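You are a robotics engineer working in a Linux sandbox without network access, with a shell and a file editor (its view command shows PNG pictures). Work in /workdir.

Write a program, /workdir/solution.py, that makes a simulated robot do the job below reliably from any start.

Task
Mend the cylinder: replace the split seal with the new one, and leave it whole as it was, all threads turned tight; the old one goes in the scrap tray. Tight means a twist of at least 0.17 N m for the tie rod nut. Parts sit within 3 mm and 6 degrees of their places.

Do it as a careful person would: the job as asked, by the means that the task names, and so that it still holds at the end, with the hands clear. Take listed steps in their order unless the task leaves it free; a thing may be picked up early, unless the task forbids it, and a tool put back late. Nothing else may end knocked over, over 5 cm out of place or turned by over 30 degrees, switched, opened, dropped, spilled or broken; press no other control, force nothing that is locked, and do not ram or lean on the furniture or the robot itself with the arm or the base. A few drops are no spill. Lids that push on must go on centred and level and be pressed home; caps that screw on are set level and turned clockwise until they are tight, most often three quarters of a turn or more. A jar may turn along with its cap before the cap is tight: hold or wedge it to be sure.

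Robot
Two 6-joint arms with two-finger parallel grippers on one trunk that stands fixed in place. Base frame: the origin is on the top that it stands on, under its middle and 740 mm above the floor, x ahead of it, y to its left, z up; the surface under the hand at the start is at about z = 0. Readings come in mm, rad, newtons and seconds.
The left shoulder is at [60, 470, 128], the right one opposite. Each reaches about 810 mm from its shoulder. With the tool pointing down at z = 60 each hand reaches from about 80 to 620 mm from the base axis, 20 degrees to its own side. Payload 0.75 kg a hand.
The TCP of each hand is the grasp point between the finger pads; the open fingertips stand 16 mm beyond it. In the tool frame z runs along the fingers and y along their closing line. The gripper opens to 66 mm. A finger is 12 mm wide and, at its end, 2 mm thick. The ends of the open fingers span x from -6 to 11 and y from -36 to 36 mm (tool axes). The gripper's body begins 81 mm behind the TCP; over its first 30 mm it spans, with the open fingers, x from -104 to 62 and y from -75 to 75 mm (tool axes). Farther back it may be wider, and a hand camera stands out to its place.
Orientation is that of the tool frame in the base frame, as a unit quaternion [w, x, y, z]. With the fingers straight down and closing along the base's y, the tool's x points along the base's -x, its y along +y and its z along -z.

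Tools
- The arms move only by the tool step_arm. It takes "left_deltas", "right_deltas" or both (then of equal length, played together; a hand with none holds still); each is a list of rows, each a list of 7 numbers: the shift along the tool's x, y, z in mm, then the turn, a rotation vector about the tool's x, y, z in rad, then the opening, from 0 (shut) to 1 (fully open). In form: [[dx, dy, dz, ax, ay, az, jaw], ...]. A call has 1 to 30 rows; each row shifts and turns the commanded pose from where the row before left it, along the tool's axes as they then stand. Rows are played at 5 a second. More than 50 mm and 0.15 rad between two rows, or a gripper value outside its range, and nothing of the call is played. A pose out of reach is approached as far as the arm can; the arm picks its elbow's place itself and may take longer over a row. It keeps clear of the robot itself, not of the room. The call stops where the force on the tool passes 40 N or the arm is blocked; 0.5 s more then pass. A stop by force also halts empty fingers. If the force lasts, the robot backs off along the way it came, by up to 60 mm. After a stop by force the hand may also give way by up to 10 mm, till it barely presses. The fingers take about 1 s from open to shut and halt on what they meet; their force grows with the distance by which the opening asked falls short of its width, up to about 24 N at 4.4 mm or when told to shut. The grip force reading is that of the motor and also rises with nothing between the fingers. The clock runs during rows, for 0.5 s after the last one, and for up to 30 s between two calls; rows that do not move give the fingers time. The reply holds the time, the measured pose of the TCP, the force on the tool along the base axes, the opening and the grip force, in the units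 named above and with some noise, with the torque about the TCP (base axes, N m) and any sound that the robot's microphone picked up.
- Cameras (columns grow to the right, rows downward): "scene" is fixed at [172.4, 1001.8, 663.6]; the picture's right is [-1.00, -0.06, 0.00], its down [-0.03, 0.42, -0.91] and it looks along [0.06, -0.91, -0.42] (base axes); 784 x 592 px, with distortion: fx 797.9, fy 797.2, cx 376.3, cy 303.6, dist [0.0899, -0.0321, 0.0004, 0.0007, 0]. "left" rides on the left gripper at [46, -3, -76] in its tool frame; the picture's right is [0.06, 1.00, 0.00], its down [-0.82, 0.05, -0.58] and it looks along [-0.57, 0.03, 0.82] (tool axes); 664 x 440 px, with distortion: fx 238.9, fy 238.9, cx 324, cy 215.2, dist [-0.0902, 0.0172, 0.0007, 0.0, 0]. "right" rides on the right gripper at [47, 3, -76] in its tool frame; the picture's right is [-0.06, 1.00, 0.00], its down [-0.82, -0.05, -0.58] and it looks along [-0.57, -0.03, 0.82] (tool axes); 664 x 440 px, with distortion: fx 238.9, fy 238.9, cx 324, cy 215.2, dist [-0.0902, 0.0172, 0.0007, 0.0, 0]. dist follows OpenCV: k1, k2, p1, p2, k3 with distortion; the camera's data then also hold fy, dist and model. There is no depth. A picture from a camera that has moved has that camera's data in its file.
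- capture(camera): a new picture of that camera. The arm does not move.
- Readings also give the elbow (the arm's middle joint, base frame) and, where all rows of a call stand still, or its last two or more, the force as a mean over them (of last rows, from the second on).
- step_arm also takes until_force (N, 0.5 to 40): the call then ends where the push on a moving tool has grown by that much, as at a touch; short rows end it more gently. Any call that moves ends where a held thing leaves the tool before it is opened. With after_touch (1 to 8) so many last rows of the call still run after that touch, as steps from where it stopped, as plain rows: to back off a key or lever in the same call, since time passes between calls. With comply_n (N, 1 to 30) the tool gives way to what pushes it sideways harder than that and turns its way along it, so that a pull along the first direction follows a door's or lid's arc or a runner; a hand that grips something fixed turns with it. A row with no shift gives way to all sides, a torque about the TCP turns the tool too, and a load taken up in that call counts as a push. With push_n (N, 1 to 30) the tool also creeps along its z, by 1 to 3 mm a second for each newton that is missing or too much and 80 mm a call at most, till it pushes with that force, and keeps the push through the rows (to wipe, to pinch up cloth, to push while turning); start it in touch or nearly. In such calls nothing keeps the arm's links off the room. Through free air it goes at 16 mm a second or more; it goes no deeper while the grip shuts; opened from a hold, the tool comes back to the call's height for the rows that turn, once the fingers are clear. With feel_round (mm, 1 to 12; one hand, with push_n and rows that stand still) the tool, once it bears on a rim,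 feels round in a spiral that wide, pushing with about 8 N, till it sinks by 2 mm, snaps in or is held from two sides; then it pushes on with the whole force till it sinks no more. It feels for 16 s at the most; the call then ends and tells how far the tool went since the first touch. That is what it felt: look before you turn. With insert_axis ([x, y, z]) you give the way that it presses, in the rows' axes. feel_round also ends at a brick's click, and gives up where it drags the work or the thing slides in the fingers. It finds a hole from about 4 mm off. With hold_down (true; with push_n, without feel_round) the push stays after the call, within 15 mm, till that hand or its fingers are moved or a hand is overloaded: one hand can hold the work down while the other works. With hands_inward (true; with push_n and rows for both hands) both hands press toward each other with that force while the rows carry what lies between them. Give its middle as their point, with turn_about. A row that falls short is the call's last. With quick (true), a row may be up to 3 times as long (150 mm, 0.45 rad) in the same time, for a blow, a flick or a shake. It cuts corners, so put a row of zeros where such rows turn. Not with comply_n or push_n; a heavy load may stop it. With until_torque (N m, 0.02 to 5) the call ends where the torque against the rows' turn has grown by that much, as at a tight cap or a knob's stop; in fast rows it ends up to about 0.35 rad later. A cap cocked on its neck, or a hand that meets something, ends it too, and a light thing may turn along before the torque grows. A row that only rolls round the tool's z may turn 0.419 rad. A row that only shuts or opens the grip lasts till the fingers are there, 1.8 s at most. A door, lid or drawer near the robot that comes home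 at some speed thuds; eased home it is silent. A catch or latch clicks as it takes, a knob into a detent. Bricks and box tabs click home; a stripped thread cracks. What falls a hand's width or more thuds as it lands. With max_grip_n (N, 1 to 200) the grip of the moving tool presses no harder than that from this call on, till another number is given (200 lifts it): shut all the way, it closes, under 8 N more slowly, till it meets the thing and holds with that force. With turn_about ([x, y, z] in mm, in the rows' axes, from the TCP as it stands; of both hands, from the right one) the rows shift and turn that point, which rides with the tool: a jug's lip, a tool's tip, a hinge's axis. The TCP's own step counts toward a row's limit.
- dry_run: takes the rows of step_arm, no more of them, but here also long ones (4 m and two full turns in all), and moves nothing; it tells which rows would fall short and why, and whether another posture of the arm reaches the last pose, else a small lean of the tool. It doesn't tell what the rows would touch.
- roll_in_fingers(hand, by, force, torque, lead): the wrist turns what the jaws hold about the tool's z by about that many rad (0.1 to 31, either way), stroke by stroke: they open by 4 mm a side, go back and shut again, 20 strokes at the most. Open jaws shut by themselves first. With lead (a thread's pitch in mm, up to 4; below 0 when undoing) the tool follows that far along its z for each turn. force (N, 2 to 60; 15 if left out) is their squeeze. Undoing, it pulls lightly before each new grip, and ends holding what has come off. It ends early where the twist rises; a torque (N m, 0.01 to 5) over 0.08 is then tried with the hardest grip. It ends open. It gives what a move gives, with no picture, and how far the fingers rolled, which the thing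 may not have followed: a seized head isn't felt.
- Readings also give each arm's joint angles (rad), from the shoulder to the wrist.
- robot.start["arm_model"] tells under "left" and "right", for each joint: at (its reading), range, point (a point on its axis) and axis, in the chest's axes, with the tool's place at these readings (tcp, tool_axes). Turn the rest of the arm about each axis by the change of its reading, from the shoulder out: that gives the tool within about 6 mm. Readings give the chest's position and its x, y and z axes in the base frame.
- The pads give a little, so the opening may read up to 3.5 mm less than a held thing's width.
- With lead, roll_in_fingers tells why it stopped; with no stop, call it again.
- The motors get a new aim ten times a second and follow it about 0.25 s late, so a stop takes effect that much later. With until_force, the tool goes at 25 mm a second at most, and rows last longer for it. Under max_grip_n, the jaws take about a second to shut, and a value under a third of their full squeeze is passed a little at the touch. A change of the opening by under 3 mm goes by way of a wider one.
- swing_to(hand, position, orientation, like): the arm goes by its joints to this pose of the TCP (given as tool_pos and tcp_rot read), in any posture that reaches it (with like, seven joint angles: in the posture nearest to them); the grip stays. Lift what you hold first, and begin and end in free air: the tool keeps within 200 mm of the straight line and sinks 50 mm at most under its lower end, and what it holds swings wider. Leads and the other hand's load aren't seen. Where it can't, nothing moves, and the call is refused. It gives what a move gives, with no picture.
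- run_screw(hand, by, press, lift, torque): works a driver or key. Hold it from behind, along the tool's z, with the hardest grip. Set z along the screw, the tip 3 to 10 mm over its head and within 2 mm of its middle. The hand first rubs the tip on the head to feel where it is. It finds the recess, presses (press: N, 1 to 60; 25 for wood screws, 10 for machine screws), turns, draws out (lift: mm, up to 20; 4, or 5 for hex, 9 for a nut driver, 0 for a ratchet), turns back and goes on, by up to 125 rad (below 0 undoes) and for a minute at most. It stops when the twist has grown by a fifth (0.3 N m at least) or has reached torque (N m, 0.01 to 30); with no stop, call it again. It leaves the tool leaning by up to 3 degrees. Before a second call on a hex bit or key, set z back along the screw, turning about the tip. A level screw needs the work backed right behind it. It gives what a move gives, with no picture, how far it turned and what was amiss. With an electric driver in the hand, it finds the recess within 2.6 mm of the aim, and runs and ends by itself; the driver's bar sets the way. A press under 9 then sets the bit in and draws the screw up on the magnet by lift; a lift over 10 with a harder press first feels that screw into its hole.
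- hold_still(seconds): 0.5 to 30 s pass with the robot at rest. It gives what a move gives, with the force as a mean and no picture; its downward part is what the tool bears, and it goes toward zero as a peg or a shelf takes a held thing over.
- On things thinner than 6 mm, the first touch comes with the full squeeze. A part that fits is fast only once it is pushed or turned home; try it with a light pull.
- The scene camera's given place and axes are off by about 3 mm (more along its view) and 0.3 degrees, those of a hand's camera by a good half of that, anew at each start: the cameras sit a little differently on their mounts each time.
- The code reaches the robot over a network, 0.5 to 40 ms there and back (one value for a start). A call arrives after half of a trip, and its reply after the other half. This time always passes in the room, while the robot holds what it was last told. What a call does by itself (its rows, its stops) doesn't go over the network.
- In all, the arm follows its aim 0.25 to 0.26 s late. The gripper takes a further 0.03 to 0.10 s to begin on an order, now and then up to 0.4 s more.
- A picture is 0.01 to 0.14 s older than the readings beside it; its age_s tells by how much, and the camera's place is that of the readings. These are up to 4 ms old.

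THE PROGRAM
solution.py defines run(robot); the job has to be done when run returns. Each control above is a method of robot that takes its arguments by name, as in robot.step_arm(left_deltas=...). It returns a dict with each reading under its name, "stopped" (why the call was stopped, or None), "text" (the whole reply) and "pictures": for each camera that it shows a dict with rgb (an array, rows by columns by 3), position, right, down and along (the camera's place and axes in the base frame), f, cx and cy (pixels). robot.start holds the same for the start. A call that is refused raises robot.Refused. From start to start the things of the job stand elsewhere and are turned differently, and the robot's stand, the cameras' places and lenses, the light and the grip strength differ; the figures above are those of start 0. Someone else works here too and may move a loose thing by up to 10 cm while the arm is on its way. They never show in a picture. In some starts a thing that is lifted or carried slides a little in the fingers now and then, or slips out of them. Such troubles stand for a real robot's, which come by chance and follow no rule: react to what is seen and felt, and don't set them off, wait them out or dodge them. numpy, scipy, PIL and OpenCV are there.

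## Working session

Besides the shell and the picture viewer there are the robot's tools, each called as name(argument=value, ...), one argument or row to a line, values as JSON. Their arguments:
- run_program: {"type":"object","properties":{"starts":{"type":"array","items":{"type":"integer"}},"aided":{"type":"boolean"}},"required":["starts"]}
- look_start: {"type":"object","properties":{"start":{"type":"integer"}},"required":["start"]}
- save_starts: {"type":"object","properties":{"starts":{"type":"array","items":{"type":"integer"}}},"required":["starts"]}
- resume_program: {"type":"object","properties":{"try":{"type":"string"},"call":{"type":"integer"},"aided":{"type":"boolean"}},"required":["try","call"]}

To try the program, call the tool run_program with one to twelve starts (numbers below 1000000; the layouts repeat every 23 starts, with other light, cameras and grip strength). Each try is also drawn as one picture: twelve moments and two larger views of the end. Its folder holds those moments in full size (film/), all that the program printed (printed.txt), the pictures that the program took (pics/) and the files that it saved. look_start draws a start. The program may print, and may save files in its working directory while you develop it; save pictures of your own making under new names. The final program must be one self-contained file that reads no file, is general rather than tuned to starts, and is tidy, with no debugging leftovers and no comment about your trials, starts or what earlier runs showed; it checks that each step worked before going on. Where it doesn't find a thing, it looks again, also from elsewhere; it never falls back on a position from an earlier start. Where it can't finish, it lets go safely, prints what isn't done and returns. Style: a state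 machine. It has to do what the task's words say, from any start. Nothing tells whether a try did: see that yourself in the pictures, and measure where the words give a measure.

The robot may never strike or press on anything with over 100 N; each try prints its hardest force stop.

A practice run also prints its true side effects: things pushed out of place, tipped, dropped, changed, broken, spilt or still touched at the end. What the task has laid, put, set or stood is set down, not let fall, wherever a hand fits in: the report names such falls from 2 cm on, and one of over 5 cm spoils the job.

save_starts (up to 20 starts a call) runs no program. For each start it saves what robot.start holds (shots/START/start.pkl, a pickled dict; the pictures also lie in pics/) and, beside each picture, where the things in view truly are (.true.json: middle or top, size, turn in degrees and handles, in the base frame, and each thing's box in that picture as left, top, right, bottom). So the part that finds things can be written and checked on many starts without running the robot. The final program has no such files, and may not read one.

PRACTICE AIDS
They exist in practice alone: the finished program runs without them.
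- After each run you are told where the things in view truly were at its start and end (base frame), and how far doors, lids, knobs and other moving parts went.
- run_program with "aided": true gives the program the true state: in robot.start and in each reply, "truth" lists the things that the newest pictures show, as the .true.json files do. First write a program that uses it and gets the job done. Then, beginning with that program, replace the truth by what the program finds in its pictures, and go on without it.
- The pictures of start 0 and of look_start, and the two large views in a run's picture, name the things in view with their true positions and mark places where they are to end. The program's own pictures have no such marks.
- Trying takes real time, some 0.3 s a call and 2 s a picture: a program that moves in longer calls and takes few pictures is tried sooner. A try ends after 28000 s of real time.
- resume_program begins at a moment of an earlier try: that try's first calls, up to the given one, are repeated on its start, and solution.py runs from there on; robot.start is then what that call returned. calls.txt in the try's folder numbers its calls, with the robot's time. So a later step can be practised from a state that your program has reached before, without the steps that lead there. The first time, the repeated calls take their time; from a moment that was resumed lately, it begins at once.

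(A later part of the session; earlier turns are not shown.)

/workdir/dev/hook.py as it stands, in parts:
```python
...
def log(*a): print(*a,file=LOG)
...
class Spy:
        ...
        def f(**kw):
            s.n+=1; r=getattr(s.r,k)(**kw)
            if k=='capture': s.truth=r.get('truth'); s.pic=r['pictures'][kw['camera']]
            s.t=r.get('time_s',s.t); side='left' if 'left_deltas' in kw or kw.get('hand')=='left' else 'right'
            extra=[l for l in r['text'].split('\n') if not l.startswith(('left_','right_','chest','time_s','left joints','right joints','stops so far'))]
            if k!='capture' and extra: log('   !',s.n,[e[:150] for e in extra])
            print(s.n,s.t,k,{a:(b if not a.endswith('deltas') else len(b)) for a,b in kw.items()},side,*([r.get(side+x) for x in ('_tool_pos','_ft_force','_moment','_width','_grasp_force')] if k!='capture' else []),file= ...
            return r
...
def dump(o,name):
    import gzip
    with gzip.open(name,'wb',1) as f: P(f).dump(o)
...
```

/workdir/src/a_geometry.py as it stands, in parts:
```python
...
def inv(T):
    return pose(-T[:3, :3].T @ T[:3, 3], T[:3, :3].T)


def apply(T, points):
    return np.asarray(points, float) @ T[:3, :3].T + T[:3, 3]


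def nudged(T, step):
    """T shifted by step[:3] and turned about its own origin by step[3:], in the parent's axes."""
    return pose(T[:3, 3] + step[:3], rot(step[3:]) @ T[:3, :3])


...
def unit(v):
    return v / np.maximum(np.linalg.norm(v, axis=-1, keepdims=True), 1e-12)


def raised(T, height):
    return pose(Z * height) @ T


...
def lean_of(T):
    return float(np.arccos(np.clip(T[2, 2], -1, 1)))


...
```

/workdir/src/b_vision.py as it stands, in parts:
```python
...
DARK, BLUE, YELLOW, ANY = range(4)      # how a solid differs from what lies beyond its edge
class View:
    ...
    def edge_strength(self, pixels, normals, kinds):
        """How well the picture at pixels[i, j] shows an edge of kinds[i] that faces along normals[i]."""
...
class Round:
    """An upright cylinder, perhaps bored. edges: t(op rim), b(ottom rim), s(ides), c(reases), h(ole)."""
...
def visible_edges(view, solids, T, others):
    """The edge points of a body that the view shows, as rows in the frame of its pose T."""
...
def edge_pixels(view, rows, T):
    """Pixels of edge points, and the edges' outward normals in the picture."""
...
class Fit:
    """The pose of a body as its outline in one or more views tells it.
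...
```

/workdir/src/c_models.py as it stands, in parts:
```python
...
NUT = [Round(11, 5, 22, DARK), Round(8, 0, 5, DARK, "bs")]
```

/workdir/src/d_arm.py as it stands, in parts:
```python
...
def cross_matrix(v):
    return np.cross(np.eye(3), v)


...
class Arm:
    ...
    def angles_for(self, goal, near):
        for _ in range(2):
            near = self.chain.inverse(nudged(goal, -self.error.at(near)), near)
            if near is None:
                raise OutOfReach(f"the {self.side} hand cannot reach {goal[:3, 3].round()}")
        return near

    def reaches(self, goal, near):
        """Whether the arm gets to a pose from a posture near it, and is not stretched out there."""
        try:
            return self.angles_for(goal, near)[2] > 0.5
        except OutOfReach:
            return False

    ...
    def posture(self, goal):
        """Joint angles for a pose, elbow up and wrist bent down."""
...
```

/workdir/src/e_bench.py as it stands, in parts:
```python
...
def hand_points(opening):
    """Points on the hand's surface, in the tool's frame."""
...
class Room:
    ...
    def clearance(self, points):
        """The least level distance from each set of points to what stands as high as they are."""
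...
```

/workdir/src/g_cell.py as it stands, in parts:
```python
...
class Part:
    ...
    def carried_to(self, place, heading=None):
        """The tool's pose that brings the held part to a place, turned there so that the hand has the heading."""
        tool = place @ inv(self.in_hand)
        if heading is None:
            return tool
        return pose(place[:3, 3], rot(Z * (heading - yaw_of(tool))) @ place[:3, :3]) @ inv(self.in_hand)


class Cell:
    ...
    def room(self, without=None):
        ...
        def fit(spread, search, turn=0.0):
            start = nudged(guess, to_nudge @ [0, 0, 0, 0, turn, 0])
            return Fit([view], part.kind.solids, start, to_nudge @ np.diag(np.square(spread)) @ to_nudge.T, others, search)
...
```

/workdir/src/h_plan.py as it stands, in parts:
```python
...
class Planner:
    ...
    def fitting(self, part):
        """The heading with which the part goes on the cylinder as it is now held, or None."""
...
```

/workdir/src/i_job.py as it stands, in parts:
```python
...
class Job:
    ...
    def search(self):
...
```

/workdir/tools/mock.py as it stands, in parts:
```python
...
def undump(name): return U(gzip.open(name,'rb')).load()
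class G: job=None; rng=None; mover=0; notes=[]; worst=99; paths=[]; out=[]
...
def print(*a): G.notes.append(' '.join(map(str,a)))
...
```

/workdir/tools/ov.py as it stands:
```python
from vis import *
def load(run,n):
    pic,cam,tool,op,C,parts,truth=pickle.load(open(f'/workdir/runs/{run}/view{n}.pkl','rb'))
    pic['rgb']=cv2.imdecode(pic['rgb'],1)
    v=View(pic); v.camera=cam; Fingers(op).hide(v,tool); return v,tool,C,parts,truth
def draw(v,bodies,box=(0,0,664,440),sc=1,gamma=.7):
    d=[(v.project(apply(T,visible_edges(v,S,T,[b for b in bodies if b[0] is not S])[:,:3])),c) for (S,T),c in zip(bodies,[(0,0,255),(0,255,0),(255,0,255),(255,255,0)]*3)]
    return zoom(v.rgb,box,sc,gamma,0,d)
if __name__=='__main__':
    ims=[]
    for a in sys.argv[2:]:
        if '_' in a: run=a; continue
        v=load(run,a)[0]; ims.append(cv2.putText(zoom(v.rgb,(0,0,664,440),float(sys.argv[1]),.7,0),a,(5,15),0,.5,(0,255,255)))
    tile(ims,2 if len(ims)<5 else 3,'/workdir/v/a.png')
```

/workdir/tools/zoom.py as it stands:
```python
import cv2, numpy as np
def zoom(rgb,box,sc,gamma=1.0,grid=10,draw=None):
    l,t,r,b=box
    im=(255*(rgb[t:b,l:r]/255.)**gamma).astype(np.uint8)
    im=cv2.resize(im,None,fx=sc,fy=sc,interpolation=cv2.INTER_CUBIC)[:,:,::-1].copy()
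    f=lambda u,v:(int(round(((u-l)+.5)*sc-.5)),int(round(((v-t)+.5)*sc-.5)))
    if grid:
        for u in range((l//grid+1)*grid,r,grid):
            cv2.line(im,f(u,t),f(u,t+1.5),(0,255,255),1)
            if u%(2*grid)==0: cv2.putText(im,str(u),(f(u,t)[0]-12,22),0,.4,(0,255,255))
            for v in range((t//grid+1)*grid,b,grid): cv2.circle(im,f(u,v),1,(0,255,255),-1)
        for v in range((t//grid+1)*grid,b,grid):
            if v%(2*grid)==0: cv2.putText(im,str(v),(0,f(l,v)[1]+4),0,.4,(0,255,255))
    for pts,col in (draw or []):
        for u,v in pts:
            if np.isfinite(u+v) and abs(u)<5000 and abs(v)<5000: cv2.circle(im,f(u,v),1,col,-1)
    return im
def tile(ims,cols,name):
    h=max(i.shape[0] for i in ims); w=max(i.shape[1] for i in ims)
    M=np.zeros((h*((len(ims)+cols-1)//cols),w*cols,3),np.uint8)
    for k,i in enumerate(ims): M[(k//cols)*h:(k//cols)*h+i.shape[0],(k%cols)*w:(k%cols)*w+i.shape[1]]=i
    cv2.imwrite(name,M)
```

```bash
cd /workdir
cat tools/mock.py; cat tools/vis.py; cat src/f_search.py; sed -n 40,96p src/e_bench.py
```

```text
"""Kinematic mock: runs the state machine from survey checkpoints without vision or physics."""
import sys,glob,pickle,gzip,time,os
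os.environ['OMP_NUM_THREADS']=os.environ['OPENBLAS_NUM_THREADS']='1'
for f in sorted(glob.glob('/workdir/src/*.py')): exec(compile(open(f).read(),f,'exec'))
cv2.setNumThreads(1)
np.set_printoptions(suppress=True,linewidth=200,precision=2)
class Rb:
    class Refused(Exception): pass
class U(pickle.Unpickler):
    def persistent_load(s,k): return Rb if k=='robot' else eval(k)
    def find_class(s,m,n): return globals()[n] if n in ('Job','Cell','Planner','Part','Arm','Chain','PoseError','Room') else super().find_class(m,n)
def undump(name): return U(gzip.open(name,'rb')).load()
class G: job=None; rng=None; mover=0; notes=[]; worst=99; paths=[]; out=[]
def links(arm,q):
    c=arm.chain; T=np.eye(4); P=[]
    for axis,point,turn in zip(c.axes,c.points,q-c.rest):
        P.append(apply(T,point)); R=rot(axis*turn); T=T@pose(point-R@point,R)
    return np.array(P)
def play(s,path,touching=False,**o):
    room=G.job.cell.room(); room.heights[:90,:120]=0; room.heights[:90,240:]=0
    for q in path[::3]:
        P=links(s,q); pts=np.linspace(P[2],P[4],12)-Z*35; g=room.clearance(pts)-30
        if g<G.worst: G.worst=g; G.where=(s.side,s.tool_at(q)[:3,3].round(),G.state)
        G.elbow=min(G.elbow,q[2])
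    s.angles=path[-1]
Arm.play=play; Arm.relax=lambda s,g=None:None
def set_jaw(s,w,**o):
    s.jaw=min(w,66); s.opening=s.jaw if w else G.job.part.kind.width
Arm.set_jaw=set_jaw
def roll(s,a,pause=0,**o):
    s.angles=s.angles+np.r_[0,0,0,0,0,a*s.sense]; s.stopped=None; s.moment=np.array([0,0,.32])
    if o.get('until_torque') and G.job.part.rise<1.2: s.stopped='torque'
    return abs(a)
Arm.roll=roll
def settle(s,goal,*a,**k): s.angles=s.angles_for(goal,s.angles); return True
Arm.settle=settle
Cell.sight=lambda s,*a,**k:None
Cell.tray_is_there=lambda *a:True; Cell.see_in_tray=lambda *a:True
Cell.see_mounted=lambda s,v,p,rise,*a:raised(p.home,rise)
def see_standing(s,views,part,reach):
    part.where=Where.ON_BENCH
    if G.state=='FETCH' and G.mover and G.rng.random()<.25:
        G.mover-=1; room=s.room(part); r=np.linalg.norm(part.kind.corners,axis=1).max()
        for _ in range(50):
            T=pose([*(unit(G.rng.normal(size=2))*G.rng.uniform(40,100)),0])@part.pose
            if room.clearance(T[None,:3,3])>r+12 and T[0,3]>40: part.pose=T; G.out.append(f'moved {part.name} {T[:2,3].round()}'); break
    return True
Cell.see_standing=see_standing
_step=Job.step
def step(job,state):
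    G.state=state.name; new=_step(job,state); c=job.cell
    if state.name in ('PARK','SCRAP','FETCH','GRIP','FIT') and (G.verbose or job.part.kind.tilt>.5): G.out.append(f'{state.name} {job.part.name} {c.arm.side[0]} {c.arm.tool[:2,3].round()} h{np.degrees(yaw_of(c.arm.tool)):.0f} t{np.pi-lean_of(c.arm.tool):.1f}'+(f' q{c.arm.angles}' if G.verbose else ''))
    G.steps+=1; return new
Job.step=step
def print(*a): G.notes.append(' '.join(map(str,a)))
import builtins; say=builtins.print
def load(k):
    job=undump(glob.glob(f'/workdir/runs/018_start{k}/surveyed.pkl')[0] if k!=0 else '/workdir/runs/017_start0/state17.pkl')[0]
    f=job.cell.fixtures; f.heights[f.mask(column(circle(62),0))]=0; f.lean_back()
    for h in (*MAST_HULLS,*(apply(job.cell.cylinder,h) for h in FIXED_HULLS)): f.add(h)
    return job
def trial(k,seed=None,verbose=False,mover=0):
    job=G.job=load(k); G.rng=rng=np.random.default_rng(seed); G.notes=[]; G.out=[]; G.worst=99; G.where=None; G.elbow=9; G.steps=0; G.verbose=verbose; G.mover=mover; c=job.cell
    fresh=Job.__new__(Job); G.state='SURVEY'
    if seed is not None:
        job.new_seal.where=Where.SCRAPPED; c.tray=None; room=c.room()
        while True:
            a=rng.uniform(-2.2,-.9); T=pose(c.cylinder[:3,3]+rng.uniform(140,300)*np.array([np.cos(a),np.sin(a),0]),rot(Z*rng.uniform(0,3.14)))
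            if room.clearance(apply(T,np.mgrid[-66:67:11,-56:57:14,0:1].reshape(3,-1).T))>6: break
        c.tray=T; room=c.room()
        while True:
            a=rng.uniform(0,6.28); T=pose(c.cylinder[:3,3]+rng.uniform(100,200)*np.array([np.cos(a),np.sin(a),0]))
            if room.clearance(T[None,:3,3])>36 and T[0,3]>50: break
        job.new_seal.pose=T; job.new_seal.where=Where.ON_BENCH
    head=f'{k}/{seed} cyl {c.cylinder[:2,3].round()} tray {c.tray[:2,3].round()} seal {job.new_seal.pose[:2,3].round()}'
    t=time.process_time()
    job.planner.reserve(job.old_seal,job.new_seal); state=State.CHOOSE
    for _ in range(job.STEPS):
        state=job.step(state)
        if state is State.DONE: break
    ok=len(G.notes)==1 and G.notes[0].startswith('The cyl')
    say('OK ' if ok else 'BAD',head,'steps',G.steps,'link %.0f'%G.worst,G.where if G.worst<15 else '','elbow %.2f'%G.elbow,'cpu %.0f'%(time.process_time()-t),flush=True)
    if not ok: say('   ',[n[:90] for n in G.notes[:2]+G.notes[-1:]])
    if verbose: say('\n'.join(G.out))
    elif not ok or G.steps>73: say('   ','; '.join(G.out[:12]))
    return job
def draw(job,name,extra=()):
    r=job.cell.room(); im=cv2.applyColorMap(np.uint8(np.sqrt(r.heights/440)*255),cv2.COLORMAP_JET); im[r.heights==0]=255
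    for p in extra:
        i,j=r.cells(p).T; im[i.clip(0,219),j.clip(0,359)]=0
    return cv2.putText(im[::-1,::-1].copy(),name,(5,15),0,.5,(255,255,255))
ALL=[0,*range(24,35)]
if __name__=='__main__':
    for a in sys.argv[1:]:
        k,*s=a.split('/'); v=k.endswith('v'); trial(int(k.rstrip('v')),int(s[0]) if s else None,v,int(s[1]) if len(s)>1 else 0)
import sys,pickle,glob,os
sys.path.insert(0,'/workdir/tools')
for f in sorted(glob.glob('/workdir/src/*.py')): exec(open(f).read())
from zoom import *
np.set_printoptions(suppress=True,linewidth=200,precision=2)
# --------------------------------------------------------------------------------------
# Searching a picture for a thing by its colours
# --------------------------------------------------------------------------------------


def ramp(values, none, full):
    return ((values - none) / (full - none)).clip(0, 1).astype(np.float32)


def colour_layers(view):
    """How much each pixel looks like each material, judged against the colour of the bench."""
    red, green, blue = cv2.split(np.log(cv2.GaussianBlur(view.rgb.astype(np.float32), (0, 0), 1) + 8))
    tones = cv2.merge([red - green, blue - green, (red + green + blue) / 3])
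    pixels = np.mgrid[4:view.width:8, 4:view.height:8].reshape(2, -1).T
    ground = view.on_level(pixels, 0)
    samples = tones[pixels[:, 1], pixels[:, 0]]
    near = view.shows(pixels) & (abs(ground[:, :2] - [250, 0]) < [300, 550]).all(1)
    greenish = (abs(samples[:, :2] - [-0.12, -0.05]) < [0.2, 0.22]).all(1) & (samples[:, 2] > 3.7)
    if (near & greenish).sum() > 30:
        samples = samples[near & greenish]
    bench = np.array([np.percentile(samples[:, 0], 30), *np.median(samples[:, 1:], axis=0)])
    for _ in range(4):
        misses = np.linalg.norm(samples[:, :2] - bench[:2], axis=1)
        bench = np.median(samples[misses <= max(0.05, misses.min())], axis=0)
    redder, bluer, lighter = cv2.split(tones - bench.astype(np.float32))
    slope = np.sqrt(view.slopes[0] ** 2 + view.slopes[1] ** 2).max(2)
    return {"bench": ramp(np.hypot(redder, 0.6 * bluer), 0.085, 0.045) * ramp(lighter, -1.2, -0.9),
            "blue": ramp(bluer - redder, 0.2, 0.4), "bright blue": ramp(bluer - redder, 0.6, 1.0),
            "warm": ramp(redder - bluer, 0.45, 0.8), "orange": ramp(redder, 0.3, 0.5) * ramp(bluer, -0.1, -0.3),
            "dark": ramp(lighter, -0.5, -1.0) * ramp(abs(redder - bluer), 0.6, 0.4), "edge": saturate(slope)}


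def ring(inner, outer):
    return lambda x, y: (inner <= np.hypot(x, y)) & (np.hypot(x, y) <= outer)


def frame(half_x, half_y, inner, outer):
    """The band that lies from inner to outer beyond a rectangle."""
    def inside(x, y):
        beyond = np.maximum(abs(x) - half_x, abs(y) - half_y)
        return (inner <= beyond) & (beyond <= outer)
    return inside


class Pattern:
    """Patches of colour that give a thing away. Each is a weight, a layer, a height and a level shape.

    They lie within radius of its middle and are tried every step millimetres, at each of the turns;
    a score under least means that it is not there."""

    def __init__(self, radius, step, turns, least, *patches):
        self.radius, self.step, self.turns, self.least, self.patches = radius, step, turns, least, patches

    def candidates(self, view, around, reach, count=3):
        """The likeliest places on the bench within reach of a point, best first: (score, pose)."""
        layers, step = colour_layers(view), self.step
        offsets = np.arange(-reach - self.radius, reach + self.radius + step, step)
        grid = np.stack(np.meshgrid(around[0] + offsets, around[1] + offsets, indexing="ij"), -1)
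        x, y = np.mgrid[-self.radius:self.radius + 0.1:step, -self.radius:self.radius + 0.1:step]
        maps = [self.level_map(view, layers[layer], grid, height) for _, layer, height, _ in self.patches]
        scores = np.zeros((len(self.turns), *grid.shape[:2]), np.float32)
        for score, turn in zip(scores, self.turns):
            for (weight, _, _, shape), (values, seen) in zip(self.patches, maps):
                kernel = np.float32(shape(x * np.cos(turn) + y * np.sin(turn), y * np.cos(turn) - x * np.sin(turn)))
                total, share = (cv2.filter2D(m, -1, kernel / kernel.sum()) for m in (values, seen))
                score += weight * total / np.maximum(share, 0.7 if weight > 0 else 0.05)
        best, found = scores.max(0), []
        best[np.linalg.norm(grid - around[:2], axis=2) > reach] = -1
        for _ in range(count):
            i, j = np.unravel_index(best.argmax(), best.shape)
            found.append((float(best[i, j]), pose([*grid[i, j], 0], rot(Z * self.turns[scores[:, i, j].argmax()]))))
            best[np.linalg.norm(grid - grid[i, j], axis=2) < 0.6 * self.radius] = -1
        return found

    @staticmethod
    def level_map(view, layer, grid, height):
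        points = apply(inv(view.camera), np.dstack([grid, np.full(grid.shape[:2], height)]))
        pixels = view.pixels(points)
        seen = np.float32(view.shows(pixels.reshape(-1, 2)).reshape(grid.shape[:2]) & (points[..., 2] > 20))
        return cv2.remap(layer, np.float32(pixels), None, cv2.INTER_LINEAR) * seen, seen


CYLINDER_LOOKS = Pattern(96, 4, np.radians(np.arange(-90, 90, 7.5)), 0.45,
                         (0.7, "blue", 10, frame(60, 80, -18, -2)), (-0.7, "blue", 5, frame(60, 80, 7, 16)),
                         (-0.3, "bright blue", 10, frame(60, 80, -18, -2)), (0.25, "warm", 143, ring(0, 13)),
                         (0.3, "dark", 145, lambda x, y: np.hypot(abs(x) - 28, abs(y) - 28) < 9))
TRAY_LOOKS = Pattern(92, 4, np.radians(np.arange(-90, 90, 5)), 0.55,
                     (1, "orange", 16, frame(65, 55, -25, 0)), (-1, "orange", 16, frame(65, 55, 2, 12)))
NEW_SEAL_LOOKS, OLD_SEAL_LOOKS = (Pattern(40, 2.5, [0], 0.5, (1, layer, 10, ring(14, 23)), (-1, layer, 7, ring(33, 40)))
                                  for layer in ("bright blue", "warm"))
NUT_LOOKS = Pattern(30, 2, [0], 0.5, (1, "dark", 11, ring(0, 11)), (-1, "dark", 11, ring(23, 30)))
HEAD_LOOKS = Pattern(60, 2, np.radians(np.arange(-45, 45, 7.5)), 0.6,
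                     (0.6, "warm", 37, ring(6, 14)), (-0.6, "warm", 37, ring(27, 33)),
                     (0.8, "edge", 22.5, frame(38, 38, -1.2, 1.2)), (-0.3, "bench", 22.5, frame(38, 38, -12, -2)))
BARREL_LOOKS = Pattern(39, 1.5, [0], 0.12, (1.5, "edge", 79.3, ring(24, 29)), (-1, "edge", 79.3, ring(17, 21)),
                       (-1, "edge", 79.3, ring(33, 38)))
    def cells(self, points):
        return np.round((points[..., :2] - self.CORNER) / self.CELL).astype(np.int32)

    def mask(self, corners):
        mask = np.zeros(self.SHAPE, np.uint8)
        return cv2.fillConvexPoly(mask, cv2.convexHull(self.cells(corners)[:, ::-1].copy()), 1) > 0

    def add(self, points):
        """Stands the hull of these points on the bench."""
        mask = self.mask(points)
        self.heights[mask] = np.maximum(self.heights[mask], points[:, 2].max())
        self.field = None

    def bounds(self, view, bare):
        """For each cell, the least height at which the view shows bare bench behind it."""
        places = np.indices(self.SHAPE).reshape(2, -1).T * self.CELL + self.CORNER
        bounds = np.full(len(places), self.UNSEEN, np.float32)
        for height in (190, 140, 100, 70, 45, 25, 12, 0):
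            points = apply(inv(view.camera), np.c_[places, np.full(len(places), height)])
            pixels = view.pixels(points)
            u, v = np.round(pixels).astype(int).clip(0, [view.width - 1, view.height - 1]).T
            bounds[(points[:, 2] > 50) & view.shows(pixels) & bare[v, u]] = height
        return bounds.reshape(self.SHAPE)

    def carve(self, views, known):
        """Takes the heights that two views vouch for, leaving out the known things, given by their hulls."""
        bounds = []
        for view in views:
            bare = np.uint8((colour_layers(view)["bench"] > 0.5) & (view.rgb.max(2) < 243))
            bare = cv2.erode(cv2.morphologyEx(bare, cv2.MORPH_OPEN, np.ones((5, 5))), np.ones((3, 3)))
            for hull in known:
                if apply(inv(view.camera), hull)[:, 2].min() > 50 and hull[:, 2].max() < 30:
                    outline = cv2.convexHull(np.int32(view.project(hull)))
                    cv2.polylines(cv2.fillConvexPoly(bare, outline, 1), [outline], True, 1, 9)
            bounds.append(self.bounds(view, bare > 0))
        self.heights = np.sort(bounds, axis=0)[1]
        for hull in known:
            self.heights[cv2.dilate(np.uint8(self.mask(hull)), np.ones((5, 5))) > 0] = 0
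        self.heights = cv2.morphologyEx(self.heights, cv2.MORPH_OPEN, np.ones((3, 3)))
        self.heights = cv2.morphologyEx(self.heights, cv2.MORPH_CLOSE, np.ones((7, 7)))
        self.lean_back()

    def lean_back(self):
        """What is tall at the far side of the bench is a leaflet, which faces the robot and leans away from it."""
        for i in range(self.cells(np.array([300, 0]))[0], self.SHAPE[0]):
            before = cv2.dilate(self.heights[i - 1:i], np.ones((1, 1 + 2 * (i % 2))))[0]
            self.heights[i] = np.minimum(self.heights[i], np.maximum(before, 40) + 1.7 * self.CELL)
        self.field = None

    def clearance(self, points):
        """The least level distance from each set of points to what stands as high as they are."""
        if self.field is None:
            tops = np.where(self.heights > 0, self.heights + self.HEADROOM, -1)
            self.field = np.array([cv2.distanceTransform(np.uint8(tops < level * self.STEP), cv2.DIST_L2, 5)
                                   for level in range(self.LEVELS)]).clip(0, 100) * self.CELL
        i, j = np.moveaxis(self.cells(points).clip(0, np.array(self.SHAPE) - 1), -1, 0)
        return self.field[(points[..., 2] / self.STEP).astype(int).clip(0, self.LEVELS - 1), i, j].min(-1)
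```

```bash
cd /workdir/tools; cat > t7.py <<'E'
from mock import *
job,st=undump('/workdir/runs/020_start7/state339.pkl'); G.job=job; c=job.cell; arm=c.arm; room=c.room(); part=c.held
h=job.planner.fitting(part); goal=part.carried_to(raised(part.home,142),h)
say('angles',arm.angles,'limits',arm.chain.limits.T,'goal',arm.posture(goal),np.degrees(h))
pts=np.vstack([hand_points(arm.opening),apply(part.in_hand,part.hull)])
q=arm.angles
for dz in range(0,260,30):
    T=raised(arm.tool,dz); ok=arm.reaches(T,q)
    if ok: q=arm.angles_for(T,q)
    say(dz,ok,q,room.clearance(apply(T,pts)))
q=arm.posture(goal)
for dz in range(0,140,30):
    T=raised(goal,dz); ok=arm.reaches(T,q)
    if ok: q=arm.angles_for(T,q)
    say(dz,ok,q,room.clearance(apply(T,pts)))
say(arm.posture(arm.tool))
E
python3 t7.py; sed -n 320,324p ../runs/020_start7/replies.txt | cut -c1-140
```

```text
angles [ 1.58  0.16  2.36 -2.02  0.55  2.57] limits [[-3.05 -1.82  0.03 -3.05 -1.83 -3.05]
 [ 3.05  1.22  3.11  3.05  2.2   3.05]] goal [ 1.42  0.5   1.2  -0.76  2.04  2.16] -45.01746884435862
0 True [ 1.58  0.16  2.36 -2.02  0.55  2.57] 11.2
30 True [ 1.58  0.07  2.34 -1.83  0.5   2.35] 21.5752
60 True [ 1.58 -0.01  2.31 -1.6   0.48  2.1 ] 32.0
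90 True [ 1.58 -0.08  2.27 -1.37  0.48  1.83] 32.0
120 True [ 1.58 -0.14  2.21 -1.15  0.51  1.59] 37.562798
150 True [ 1.58 -0.19  2.15 -0.97  0.56  1.39] 37.562798
180 True [ 1.58 -0.22  2.08 -0.83  0.62  1.22] 37.562798
210 True [ 1.58 -0.25  2.   -0.72  0.69  1.09] 37.562798
240 True [ 1.58 -0.26  1.91 -0.64  0.77  0.98] 37.562798
0 True [ 1.41  0.5   1.2  -0.75  2.04  2.16] 31.9628
30 True [ 1.41  0.49  1.11 -0.79  2.1   2.09] 31.9628
60 False [ 1.41  0.49  1.11 -0.79  2.1   2.09] 31.9628
90 False [ 1.41  0.49  1.11 -0.79  2.1   2.09] 31.9628
120 False [ 1.41  0.49  1.11 -0.79  2.1   2.09] 31.9628
[ 1.59  0.16  2.36 -2.    0.55  2.55]
320 592.5 capture {'camera': 'right'} right
321 594.6 step_arm {'right_deltas': 1} right [216.1, -308.1, 89.5] [-1.0, -0.5, -7.3] [0.03, -0.28, -0.2] 62.8 0.1
322 602.2 step_arm {'right_deltas': 30} right [264.5, -208.5, 170.5] [0.5, -1.3, 3.8] [-0.28, 0.21, -0.1] 62.8 0.1
323 607.3 step_arm {'right_deltas': 23} right [152.7, -55.7, 74.2] [1.6, 2.3, 6.0] [-0.16, 0.31, 0.17] 62.8 0.0
324 607.3 capture {'camera': 'right'} right
```

```bash
cd /workdir/tools; cat ../src/a_geometry.py | sed -n 18,86p | grep -E "^def |\"\"\"" ; cat > nutfit.py <<'E'
from ov import *
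import re
def dataset(name='nut',runs='020_start*'):
    out=[]
    for d in sorted(glob.glob('/workdir/runs/'+runs)):
        run=os.path.basename(d); prev=None
        for l in open(d+'/log.txt'):
            if l.startswith('=='): st=l.split(' call')[0][3:]
            m=re.search(r'sight (\d+).*load .*slid',l)
            if m and name in st:
                v,tool,C,parts,truth=load(run,m[1]); T=[p for n,w,p in parts if w=='HELD'][0]
                ts=[t for t in truth if ('tie rod nut' if name=='nut' else name) in t['name'] and 'centre' in t]
                rod=[t for t in truth if t['name']=='piston rod']
                if not ts: continue
                t=min(ts,key=lambda t:np.linalg.norm(np.array(t['centre'])-T[:3,3]))
                if t['tilt']<60: out.append((run,int(m[1]),st,v,tool,C,T,t,rod))
    return out
if __name__=='__main__':
    D=dataset(); print(len(D),D[0][7])
    D=[d for i,d in enumerate(D) if d[7]['tilt']>=3 or i%4==0]
    for d in D: d[3].rgb=None
    pickle.dump(D,open('/tmp/nutD.pkl','wb')); print(len(D))
E
python3 nutfit.py; ls -la /tmp/nutD.pkl
```

```text
def rot_log(R):
def pose(position=(0, 0, 0), R=None):
def inv(T):
def apply(T, points):
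def nudged(T, step):
    """T shifted by step[:3] and turned about its own origin by step[3:], in the parent's axes."""
def difference(goal, T):
    """The step for which nudged(T, step) is goal."""
def nearest_rotation(M):
def unit(v):
def raised(T, height):
def yaw_of(T):
    """How far T is turned about the vertical, judged by its y axis."""
def lean_of(T):
def upright(T, z=0.0):
def apart(A, B):
    """The level distance between two poses."""
def wrapped(angle):
343 {'name': 'tie rod nut', 'centre': [271.0, 27.0, 180.0], 'size': [23.0, 22.0, 22.0], 'yaw': 30.0, 'tilt': 1, 'foot_top_z': [168.0, 191.0]}
162
-rw-r--r-- 1 agent agent 1372821161 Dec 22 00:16 /tmp/nutD.pkl
```

```bash
cd /workdir/tools; cat > nutfit2.py <<'E'
from ov import *
D=pickle.load(open('/tmp/nutD.pkl','rb'))
def held_fit(v,tool,T,solids,spread,pad,search=6):
    to=np.kron(np.eye(2),tool[:3,:3]); to[:3,3:]=-cross_matrix(T[:3,3]-apply(tool,pad))@tool[:3,:3]
    return Fit([v],solids,T,to@np.diag(np.square(spread))@to.T,(),search)
def ev(name,solids,spread,iters=1,show=False):
    E=[]
    for run,n,st,v,tool,C,T,t,rod in D:
        P=T
        for _ in range(iters): f=held_fit(v,tool,P,solids,spread,(0,0,10)); P=f.pose
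        L=inv(tool)@P; up=P[:3,2]; fwd=-tool[:3,0]
        signed=np.degrees(np.arcsin(up@unit(np.array([*fwd[:2],0]))))
        E.append([t['tilt'],np.degrees(lean_of(P)),signed,apply(P,Z*11)[2]-t['centre'][2],f.support,f.count])
    E=np.array(E); lo=E[:,0]<=1; hi=E[:,0]>=3
    print(name,'level: signed %.1f+-%.1f dz %.1f+-%.1f'%(E[lo,2].mean(),E[lo,2].std(),E[lo,3].mean(),E[lo,3].std()),'| tilted: err %.1f+-%.1f dz %.1f+-%.1f'%((E[hi,1]-E[hi,0]).mean(),(E[hi,1]-E[hi,0]).std(),E[hi,3].mean(),E[hi,3].std()),'sup %.2f min %.2f n %d'%(E[:,4].mean(),E[:,4].min(),E[:,5].mean()),lo.sum(),hi.sum())
    if show: print(E[hi][:,:5].round(1)[::3].T)
S=[2,1,3,.015,.12,.03]
ev('old',NUT,S,2)
for r in (4.4,4.8,5.2):
    ev(f'bore {r}',NUT+[Round(r,22,22.05,DARK,'tb')],S,2)
ev('crease',[Round(11,5,22,DARK,'tbsc'),NUT[1],Round(4.8,22,22.05,DARK,'tb')],S,2,True)
E
python3 nutfit2.py
```

```text
old level: signed 0.3+-0.4 dz 0.2+-0.6 | tilted: err -16.4+-5.5 dz 1.9+-0.5 sup 0.96 min 0.82 n 35 58 103
bore 4.4 level: signed -0.6+-1.8 dz 0.5+-1.0 | tilted: err -12.4+-9.3 dz 1.2+-1.0 sup 0.74 min 0.51 n 55 58 103
bore 4.8 level: signed 1.6+-2.0 dz -0.1+-1.0 | tilted: err -11.1+-10.3 dz 1.2+-1.0 sup 0.73 min 0.51 n 57 58 103
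bore 5.2 level: signed 3.1+-1.7 dz -0.5+-0.9 | tilted: err -6.5+-9.0 dz 0.8+-0.9 sup 0.78 min 0.51 n 62 58 103
crease level: signed 1.8+-1.4 dz -0.2+-0.8 | tilted: err -15.2+-7.4 dz 1.8+-1.0 sup 0.62 min 0.41 n 69 58 103
[[ 6.   8.  15.  16.  16.  15.  16.  16.  15.  16.  15.  14.   8.   8.   7.  22.  20.  23.  23.  21.  24.  23.  23.  23.  22.  23.  23.  23.  23.  23.  23.  23.  22.  22.  22. ]
 [ 5.7  7.6  1.9  0.2  0.2  1.5  0.9  1.6  0.9  0.9 15.4 11.6  7.   6.9  6.   1.4  0.2  1.5  0.9  1.   2.5  0.3  2.   1.8  3.4  3.   1.6  1.7  2.3  2.5  3.5  2.   3.9  8.3  2.4]
 [ 5.7  7.6 -1.9 -0.2 -0.2 -1.5 -0.7  1.6 -0.9 -0.9 15.4 11.6  7.   6.9  6.   1.4  0.2  1.5  0.9  1.   2.5 -0.2  2.   1.8  3.4  3.   1.6  1.6  2.3  2.5  3.5  2.   3.9  8.3  2.3]
 [-0.2 -0.4  3.2  2.2  2.4  2.7  3.2  2.   2.6  2.4  0.3 -0.1  0.4 -0.5  0.4  2.2  2.6  2.9  2.8  3.1  2.4  2.7  1.5  2.4  1.4  2.   1.9  1.7  2.2  1.3  1.5  1.4  1.2  0.5  2.1]
 [ 0.8  0.9  0.5  0.6  0.6  0.6  0.6  0.5  0.6  0.6  0.9  0.8  0.8  0.8  0.8  0.5  0.5  0.5  0.4  0.5  0.5  0.5  0.5  0.5  0.5  0.5  0.5  0.5  0.5  0.5  0.5  0.5  0.5  0.6  0.5]]
```

```bash
cd /workdir/tools; cat > nutfit3.py <<'E'
from ov import *
D=pickle.load(open('/tmp/nutD.pkl','rb'))
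L=[d for d in D if d[7]['tilt']==0]
print(len(L))
# mean edge profiles around model rings, at the pose of the outline-only fit
def prof(solid,kindsel=None):
    acc=[]
    for run,n,st,v,tool,C,T,t,rod in L:
        rows=visible_edges(v,[solid],T,())
        if kindsel is not None: rows=rows[kindsel(rows,apply(inv(T),v.camera[:3,3]))]
        here,nor=edge_pixels(v,rows,T); off=np.arange(-4,4.1,.5)
        acc.append(v.edge_strength(here[:,None]+nor[:,None]*off[:,None],nor,rows[:,9]).mean(0))
    return (np.mean(acc,0)*100).round().astype(int)
near=lambda r,e:r[:,:2]@unit(e[:2])>2; far=lambda r,e:r[:,:2]@unit(e[:2])<-2; side=lambda r,e:abs(r[:,:2]@unit(e[:2]))<2
print(np.arange(-4,4.1,.5))
for nm,s in (('near',near),('far',far),('side',side)): print('bore',nm,prof(Round(4.8,22,22.05,DARK,'tb'),s))
print('crease any',prof(Round(11,22,22.05,ANY,'tb'),near)); print('crease dark',prof(Round(11,22,22.05,DARK,'tb'),near))
print('far rim',prof(Round(11,5,22,DARK,'t'))); print('low rim',prof(Round(11,5,22,DARK,'b'))); print('sides',prof(Round(11,5,22,DARK,'s')))
E
python3 nutfit3.py
```

```text
21
[-4.  -3.5 -3.  -2.5 -2.  -1.5 -1.  -0.5  0.   0.5  1.   1.5  2.   2.5  3.   3.5  4. ]
bore near [1 1 1 2 3 4 4 3 3 2 2 2 1 0 0 0 0]
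bore far [1 2 3 5 5 5 4 2 3 4 5 6 6 5 4 2 1]
bore side [1 2 3 4 4 4 4 3 2 2 2 2 2 1 0 0 0]
crease any [ 2  4  7 10 12 12 10  8  7  9  9  7  5  3  2  2  2]
crease dark [ 2  4  7  9 11 12 10  7  6  5  4  3  2  2  2  2  2]
far rim [ 0  0  1  4 10 19 28 36 39 37 29 19 11  5  2  1  0]
low rim [ 1  2  2  3  7 12 18 23 25 23 18 12  7  4  2  2  1]Traceback (most recent call last):
  File "/workdir/tools/nutfit3.py", line 18, in <module>
    print('far rim',prof(Round(11,5,22,DARK,'t'))); print('low rim',prof(Round(11,5,22,DARK,'b'))); print('sides',prof(Round(11,5,22,DARK,'s')))
                                                                                                                  ~~~~^^^^^^^^^^^^^^^^^^^^^^^^^
  File "/workdir/tools/nutfit3.py", line 12, in prof
    acc.append(v.edge_strength(here[:,None]+nor[:,None]*off[:,None],nor,rows[:,9]).mean(0))
               ~~~~~~~~~~~~~~~^^^^^^^^^^^^^^^^^^^^^^^^^^^^^^^^^^^^^^^^^^^^^^^^^^^^
  File "<string>", line 62, in edge_strength
  File "<string>", line 62, in <genexpr>
cv2.error: OpenCV(4.12.0) /io/opencv/modules/imgproc/src/imgwarp.cpp:1703: error: (-215:Assertion failed) !_map1.empty() in function 'remap'
```

```bash
cd /workdir/tools; cat > nutfit2.py <<'E'
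from ov import *
D=pickle.load(open('/tmp/nutD.pkl','rb'))
D=[d for i,d in enumerate(D) if d[7]['tilt']<12 or i%4==0]
def held_fit(v,tool,T,solids,spread,pad,turn=0,search=6):
    to=np.kron(np.eye(2),tool[:3,:3]); to[:3,3:]=-cross_matrix(T[:3,3]-apply(tool,pad))@tool[:3,:3]
    return Fit([v],solids,nudged(T,to@[0,0,0,0,turn,0]),to@np.diag(np.square(spread))@to.T,(),search)
def ev(name,solids,spread,show=False):
    E=[]
    for run,n,st,v,tool,C,T,t,rod in D:
        fs=[held_fit(v,tool,T,solids,spread,(0,0,10),a) for a in (0,-.13,.13,-.26,.26,-.39,.39)]
        f=max(fs,key=lambda f:f.support+.05*(f is fs[0])); P=f.pose
        up=P[:3,2]; fwd=-tool[:3,0]
        signed=np.degrees(np.arcsin(up@unit(np.array([*fwd[:2],0]))))
        E.append([t['tilt'],signed,apply(P,Z*11)[2]-t['centre'][2],f.support,f.count])
    E=np.array(E); lo=E[:,0]<=1; hi=E[:,0]>=3
    print(name,'level: signed %.1f+-%.1f max %.1f dz %.1f+-%.1f'%(E[lo,1].mean(),E[lo,1].std(),abs(E[lo,1]).max(),E[lo,2].mean(),E[lo,2].std()),'| tilted: err %.1f+-%.1f dz %.1f+-%.1f'%((E[hi,1]-E[hi,0]).mean(),(E[hi,1]-E[hi,0]).std(),E[hi,2].mean(),E[hi,2].std()),'sup %.2f min %.2f n %d'%(E[:,3].mean(),E[:,3].min(),E[:,4].mean()),lo.sum(),hi.sum())
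    if show: print(E[hi][:,:4].round(1).T)
S=[2,1,3,.015,.07,.03]
for k in (ANY,DARK):
  ev(f'crease {k}',NUT+[Round(10.25,22,22.05,k,'b')],S,k==DARK)
ev(f'crease+bore',NUT+[Round(10.25,22,22.05,DARK,'b'),Round(4.2,21.6,21.65,DARK,'tb')][:1]+[Round(4.15,22,22.05,DARK,'tb')],S)
ev(f'crease+bore5.5',NUT+[Round(10.25,22,22.05,DARK,'b'),Round(5.5,22,22.05,DARK,'tb')],S)
E
python3 nutfit2.py
```

```text
crease 3 level: signed -1.0+-1.7 max 5.0 dz 0.6+-0.8 | tilted: err -3.1+-7.6 dz 0.7+-0.5 sup 0.90 min 0.78 n 51 58 35
crease 0 level: signed -0.3+-1.0 max 3.4 dz 0.4+-0.7 | tilted: err -17.5+-18.5 dz 0.9+-0.8 sup 0.85 min 0.71 n 48 58 35
[[  6.    5.    5.    8.   16.   16.   16.   15.   15.   15.   15.   14.    9.    8.    7.    3.    8.    3.    3.    7.    8.   20.   23.   21.   24.   23.   24.   22.   23.   23.   23.   23.
   23.   22.   22. ]
 [  2.    0.6   4.1   2.4   0.6  -0.2  -4.9   0.1   7.5   7.5   7.7   6.3   1.1   8.    6.7   3.    9.4   2.3   2.4   1.9   9.1  14.9 -22.5 -22.8 -22.4 -23.2 -22.4 -23.4 -22.6 -23.1 -22.5  13.3
  -22.7  12.9  13.2]
 [  0.7   0.7   0.3   0.8   2.5   2.9   3.8   2.1   1.1   0.9   0.4   0.8   1.4   0.3   0.4   1.   -0.6   0.5   0.4   1.4   0.5   1.    1.5   0.6   0.3   1.3   0.9   0.4   1.    1.3   0.3   0.1
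    0.3   0.3   0.1]
 [  0.7   0.8   0.9   0.8   0.7   0.7   0.8   0.8   0.8   0.8   0.8   0.8   0.8   0.9   0.9   0.9   0.9   0.9   0.9   0.8   0.8   0.8   0.8   0.8   0.8   0.8   0.8   0.8   0.7   0.8   0.8   0.8
    0.8   0.8   0.8]]
crease+bore level: signed -0.3+-1.0 max 3.2 dz 0.4+-0.7 | tilted: err -3.8+-2.2 dz 0.6+-0.4 sup 0.74 min 0.61 n 69 58 35
crease+bore5.5 level: signed -0.1+-0.9 max 3.0 dz 0.4+-0.7 | tilted: err -2.1+-4.0 dz 0.5+-0.5 sup 0.71 min 0.60 n 76 58 35
```

```bash
cd /workdir/tools; sed -i '/^S=\[/,$d' nutfit2.py; cat >> nutfit2.py <<'E'
S=[2,1,3,.015,.12,.03]
for nm,ex in (('c+both',[Round(10.25,22,22.05,DARK,'b'),Round(4.15,22,22.05,DARK,'tb'),Round(5.5,22,22.05,DARK,'tb')]),
 ('cany+4.15',[Round(10.25,22,22.05,ANY,'b'),Round(4.15,22,22.05,DARK,'tb')]),
 ('cany+both',[Round(10.25,22,22.05,ANY,'b'),Round(4.15,22,22.05,DARK,'tb'),Round(5.5,22,22.05,DARK,'tb')]),
 ('c+4.15',[Round(10.25,22,22.05,DARK,'b'),Round(4.15,22,22.05,DARK,'tb')])): ev(nm,NUT+ex,S,nm=='cany+both')
E
python3 nutfit2.py
```

```text
c+both level: signed -0.1+-0.9 max 2.2 dz 0.3+-0.7 | tilted: err -2.6+-1.6 dz 0.5+-0.4 sup 0.65 min 0.54 n 93 58 35
cany+4.15 level: signed -0.5+-2.5 max 15.7 dz 0.5+-0.9 | tilted: err -2.0+-1.6 dz 0.7+-0.5 sup 0.78 min 0.60 n 70 58 35
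cany+both level: signed -0.3+-1.2 max 4.4 dz 0.4+-0.7 | tilted: err -1.5+-1.3 dz 0.6+-0.4 sup 0.68 min 0.53 n 93 58 35
[[ 6.   5.   5.   8.  16.  16.  16.  15.  15.  15.  15.  14.   9.   8.   7.   3.   8.   3.   3.   7.   8.  20.  23.  21.  24.  23.  24.  22.  23.  23.  23.  23.  23.  22.  22. ]
 [ 3.1  1.9  2.7  4.4 14.1 14.2 14.  13.9 13.7 13.5 13.5 12.   4.6  4.3  3.1  3.1  8.6  2.5  2.7  7.4  3.4 19.2 22.6 19.9 23.7 22.  22.9 20.9 22.8 22.4 22.9 22.  22.2 21.2 21.7]
 [ 0.6  0.5  0.7  0.4  0.4  0.7  0.2  0.1  0.6  0.5 -0.2  0.3  0.7  1.1  1.1  1.  -0.6  0.6  0.4  0.2  1.5  0.9  1.5  0.5  0.5  1.2  0.9  0.4  1.   1.3  0.4  0.4  0.4  0.7  0.5]
 [ 0.7  0.7  0.7  0.7  0.7  0.7  0.8  0.8  0.7  0.8  0.7  0.8  0.7  0.7  0.7  0.7  0.7  0.7  0.6  0.7  0.7  0.7  0.7  0.7  0.7  0.7  0.7  0.7  0.7  0.7  0.7  0.7  0.7  0.7  0.7]]
c+4.15 level: signed -0.3+-1.0 max 3.1 dz 0.4+-0.7 | tilted: err -3.2+-1.9 dz 0.5+-0.4 sup 0.74 min 0.61 n 69 58 35
```

```bash
cd /workdir/tools; rm /tmp/nutD.pkl; cat > movers.py <<'E'
import pickle,glob,re,sys,numpy as np,os
for d in sorted(glob.glob('/workdir/runs/'+sys.argv[1])):
    states=[(int(re.search(r'call (\d+)',l)[1]),l.split(' call')[0][3:]) for l in open(d+'/log.txt') if l.startswith('==')]
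    known={}; out=[]
    for n in sorted(int(re.search(r'view(\d+)',f)[1]) for f in glob.glob(d+'/view*.pkl')):
        pic,cam,tool,op,C,parts,truth=pickle.load(open(f'{d}/view{n}.pkl','rb'))
        st=[s for k,s in states if k<n][-1]
        for t in truth or []:
            if 'centre' not in t: continue
            c=np.array(t['centre'])
            if 'tray' in t['name'] or 'leaflet' in t['name'] or 'cup' in t['name'] and 'yellow' in t['name']:
                k=t['name']
                if k in known and np.linalg.norm(known[k]-c)>15: out.append(f'{k} moved {np.linalg.norm(known[k]-c):.0f} seen in {st}@{n}')
                known[k]=c
            elif any(w in t['name'] for w in('tie rod nut','seal','barrel','cylinder head')) and c[2]<50 and t['foot_top_z'][0]<3:
                dist=min(np.linalg.norm(p[:2,3]-c[:2]) for nm,w,p in parts) if parts else 0
                key=(t['name'],*np.round(c[:2]/10))
                if dist>22 and key not in known and n>20: known[key]=1; out.append(f"{t['name']} {c[:2]} off by {dist:.0f} seen in {st}@{n}")
    print(os.path.basename(d),out[:5])
E
python3 movers.py '0[12][90]_start*'; cd ..; for s in 2 3 5 7 8 9 10 23 47; do awk -v s=$s '/^== /{if(st ~ /FIT/ && n>exp_[k]) printf "%s:%s(%d) ", s,st,n; st=$2" "$3; k=$3; n=0; exp_["nut"]=1; exp_["new"]=3; exp_["barrel"]=3; exp_["head"]=3} /settle/{n++}' runs/020_start$s/log.txt; done; echo; grep -c "settle False" runs/020_*/log.txt | tr '\n' ' '; grep -c "settle" runs/020_start2/log.txt
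```

```text
3:FIT nut(2) 
runs/020_start10/log.txt:5 runs/020_start11/log.txt:5 runs/020_start2/log.txt:0 runs/020_start23/log.txt:3 runs/020_start3/log.txt:4 runs/020_start4/log.txt:0 runs/020_start47/log.txt:2 runs/020_start5/log.txt:3 runs/020_start6/log.txt:6 runs/020_start7/log.txt:2 runs/020_start8/log.txt:4 runs/020_start9/log.txt:2 53Traceback (most recent call last):
  File "/workdir/tools/movers.py", line 6, in <module>
    pic,cam,tool,op,C,parts,truth=pickle.load(open(f'{d}/view{n}.pkl','rb'))
    ^^^^^^^^^^^^^^^^^^^^^^^^^^^^^
ValueError: not enough values to unpack (expected 7, got 6)
```

```bash
cd /workdir/tools; python3 movers.py '020_start*';  python3 movers.py '019_start*'
```

```text
020_start10 ['tie rod nut [331. 164.] off by 28 seen in LIFT nut 3@654']
020_start11 []
020_start2 []
020_start23 ['new seal [122. -71.] off by 26 seen in UNSCREW nut 1@22', 'tie rod nut [256. 142.] off by 22 seen in PARK nut 1@76', 'tie rod nut [ 376. -260.] off by 35 seen in PARK nut 2@131', 'tie rod nut [329. 137.] off by 26 seen in PARK nut 3@185', 'tie rod nut [ 166. -257.] off by 33 seen in PARK nut 4@243']
020_start3 []
020_start4 ['split seal [ 132. -159.] off by 52 seen in SCRAP split seal@320']
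020_start47 []
020_start5 ['new seal [373.   1.] off by 84 seen in FETCH new seal@317', 'new seal [375.  12.] off by 25 seen in FETCH new seal@322']
020_start6 []
020_start7 []
020_start8 []
020_start9 []
019_start0 ['cylinder barrel [215. 184.] off by 47 seen in FETCH barrel@379']
019_start24 []
```

```bash
cd /workdir; sed -n 1,14p runs/020_start23/log.txt | cut -c1-170; grep -h "  cylinder" runs/020_*/log.txt | cut -c1-75;  awk '/== FETCH new seal/{f=1} /== FIT/{f=0} f' runs/020_start5/log.txt | cut -c1-200 | sed -e 's/  */ /g' | head -24
```

```text
== SURVEY None call 0 t 0 cpu 0
  cylinder False False [([243.0, 0.0], [22.0, 174.0], -90.0, 0)]
  cylinder [263.8  15.5   0. ] 2.4868173877220916 [([243.0, 0.0], [22.0, 174.0], -90.0, 0)]
  sight 7 l 0.76/349 fix [-1.  10.   6.1 -0.7 -0.  -0. ] at [227.6 394.1 307.4]
  sight 9 l 0.90/390 fix [ 6.5  2.4 -3.8 -0.   0.5 -0. ] at [236.5 215.1 285.6]
  sight 11 l 0.80/399 fix [ 4.   1.4 -2.8 -0.5  0.1 -0. ] at [234.2  44.4 275.3]
  sight 14 r 0.70/343 fix [24.5 16.5  3.   2.9 -2.3 -3.2] at [ 253.4 -400.1  301.6]
  sight 16 r 0.82/398 fix [ 4.9  1.2 -0.5 -0.2  0.1  0.8] at [ 234.  -242.8  286.3]
  sight 18 r 0.87/417 fix [-1.9  0.4  3.2 -0.1  0.   0.5] at [225.3 -73.3 281.1]
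  standing new seal True 0.73/83 [124.1 -75.1  -0.1  -0.    0. ] [([122.0, -71.0], [0.0, 14.0], -128.0, 0)] None
  tray True [ 271. -176.    0.  -55.    0.] [([262.0, -176.0], [0.0, 22.0], -56.0, 0)]
== UNSCREW nut 1 call 19 t 47.8 cpu 61
  travel l 20 21 [269.8  29.2 205. ] heading -62 q [1.13, 0.52, 0.91, -0.02, 1.73, 0.05] miss [-0.7 -3.2 -3.2]
  sight 22 l 0.81/376 fix [ 1.3  0.4 -0.3 -0.4  0.1  0.1] at [270.3  26.4 201.5]
  cylinder [243.8   4.3   0. ] 0.23592132051412318 [([243.0, 0.0], [22.0, 1
  cylinder [249.5  -9.7   0. ] 0.017308888431437776 [([243.0, 0.0], [22.0, 
  cylinder [241.  -96.5   0. ] -0.07388410140129677 [([243.0, -100.0], [22.
  cylinder False False [([243.0, 0.0], [22.0, 174.0], -90.0, 0)]
  cylinder [263.8  15.5   0. ] 2.4868173877220916 [([243.0, 0.0], [22.0, 17
  cylinder [237.5   7.6   0. ] -0.039201272302594056 [([243.0, 0.0], [22.0,
  cylinder [241.    0.5   0. ] 0.021998745881542547 [([243.0, 0.0], [22.0, 
  cylinder [245.7 -97.    0. ] -0.09229578273462907 [([243.0, -100.0], [22.
  cylinder [ 245.9 -103.8    0. ] 0.18029444739845557 [([243.0, -100.0], [2
  cylinder [250.9 -95.    0. ] -0.27657471182450927 [([243.0, -100.0], [22.
  cylinder [244.8 -97.5   0. ] -0.01746884435862094 [([243.0, -100.0], [22.
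  cylinder [239.8 -99.2   0. ] 0.06446130110200278 [([243.0, -100.0], [22.0
  cylinder [ 240.2 -102.8    0. ] 0.1854504724479973 [([243.0, -100.0], [22
== FETCH new seal call 314 t 594.6 cpu 87
 travel r 315 316 [356.2 -74.9 74. ] heading 90 q [0.94, 0.56, 1.3, -0.02, 1.31, -0.61] miss [-2.3 -1.1 -5.7]
 sight 317 r 0.94/166 fix [ 0.1 0.5 -0.5 0. 0.1 -0.1] at [353.9 -75.5 67.8]
 standing new seal True 0.01/216 0.77/172 [370.3 -9. 0.2 0. 0. ] [([373.0, 1.0], [0.0, 14.0], -107.0, 0)] None
== FETCH new seal call 317 t 601.0 cpu 88
 travel r 317 318 [ 247.1 -396.2 300. ] heading 90 q [0.38, -0.5, 1.8, -0.0, 1.84, -1.17] miss [ 0.2 -0.2 -1.2]
 travel l 319 321 [365.1 -3.8 71.9] heading -45 q [1.08, 0.42, 1.85, -1.85, 0.24, 2.06] miss [ 0.9 0.1 -0.7]
 sight 322 l 0.89/126 fix [ 0.3 -0.8 -1.4 -0.1 -0. -0.2] at [366.4 -4.5 69.8]
 standing new seal True 0.10/193 0.81/180 [373.5 15.4 0.5 0. 0. ] [([375.0, 12.0], [0.0, 14.0], -107.0, 0)] None
== FETCH new seal call 322 t 616.3 cpu 89
 travel l 323 324 [367.1 19.1 72.2] heading -30 q [1.15, 0.42, 1.86, -1.56, 0.5, 1.98] miss [ 0.5 0.1 -4. ]
 sight 325 l 1.00/4 fix [0. 0. 0. 0. 0. 0.] at [367.7 19.2 68.2]
 standing new seal True 0.79/199 [373.5 14.8 0.3 0. 0. ] [([375.0, 12.0], [0.0, 14.0], -107.0, 0)] None
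 sight 327 l 0.59/32 fix [0. 0. 0. 0. 0. 0.] at [367.3 17.5 35.9]
 standing new seal True 0.94/209 [374.5 14.7 -0.4 -0. 0. ] [([375.0, 12.0], [0.0, 14.0], -107.0, 0)] None
 settle True 0 [-0.8 -0.8 -0.5 0.3 0.1 -0.1]
 move 328 z 16.8 miss [-0.2 -0. -0.6 0. 0.4 0.3] F [ 0.5 -2.6 4.6]
 settle True 0 [-0.2 0. -0.6 0. 0.4 0.3]
 take 330 46.8 28.6 [ 4.6 0. 10.8]
== LIFT new seal call 330 t 625.4 cpu 90
 sight 332 l 0.87/171 1.00/19 fix [0. 0. 0. 0. 0. 0.] at [368.4 15.4 52.8] load [373.9 11.9 34.9 0.1 1. ] slid [-0.7 -0.3 -0. 0.1 0.2 -0.5] [([374.0, 10.0], [35.0, 49.0], -107.0, 1)]
```

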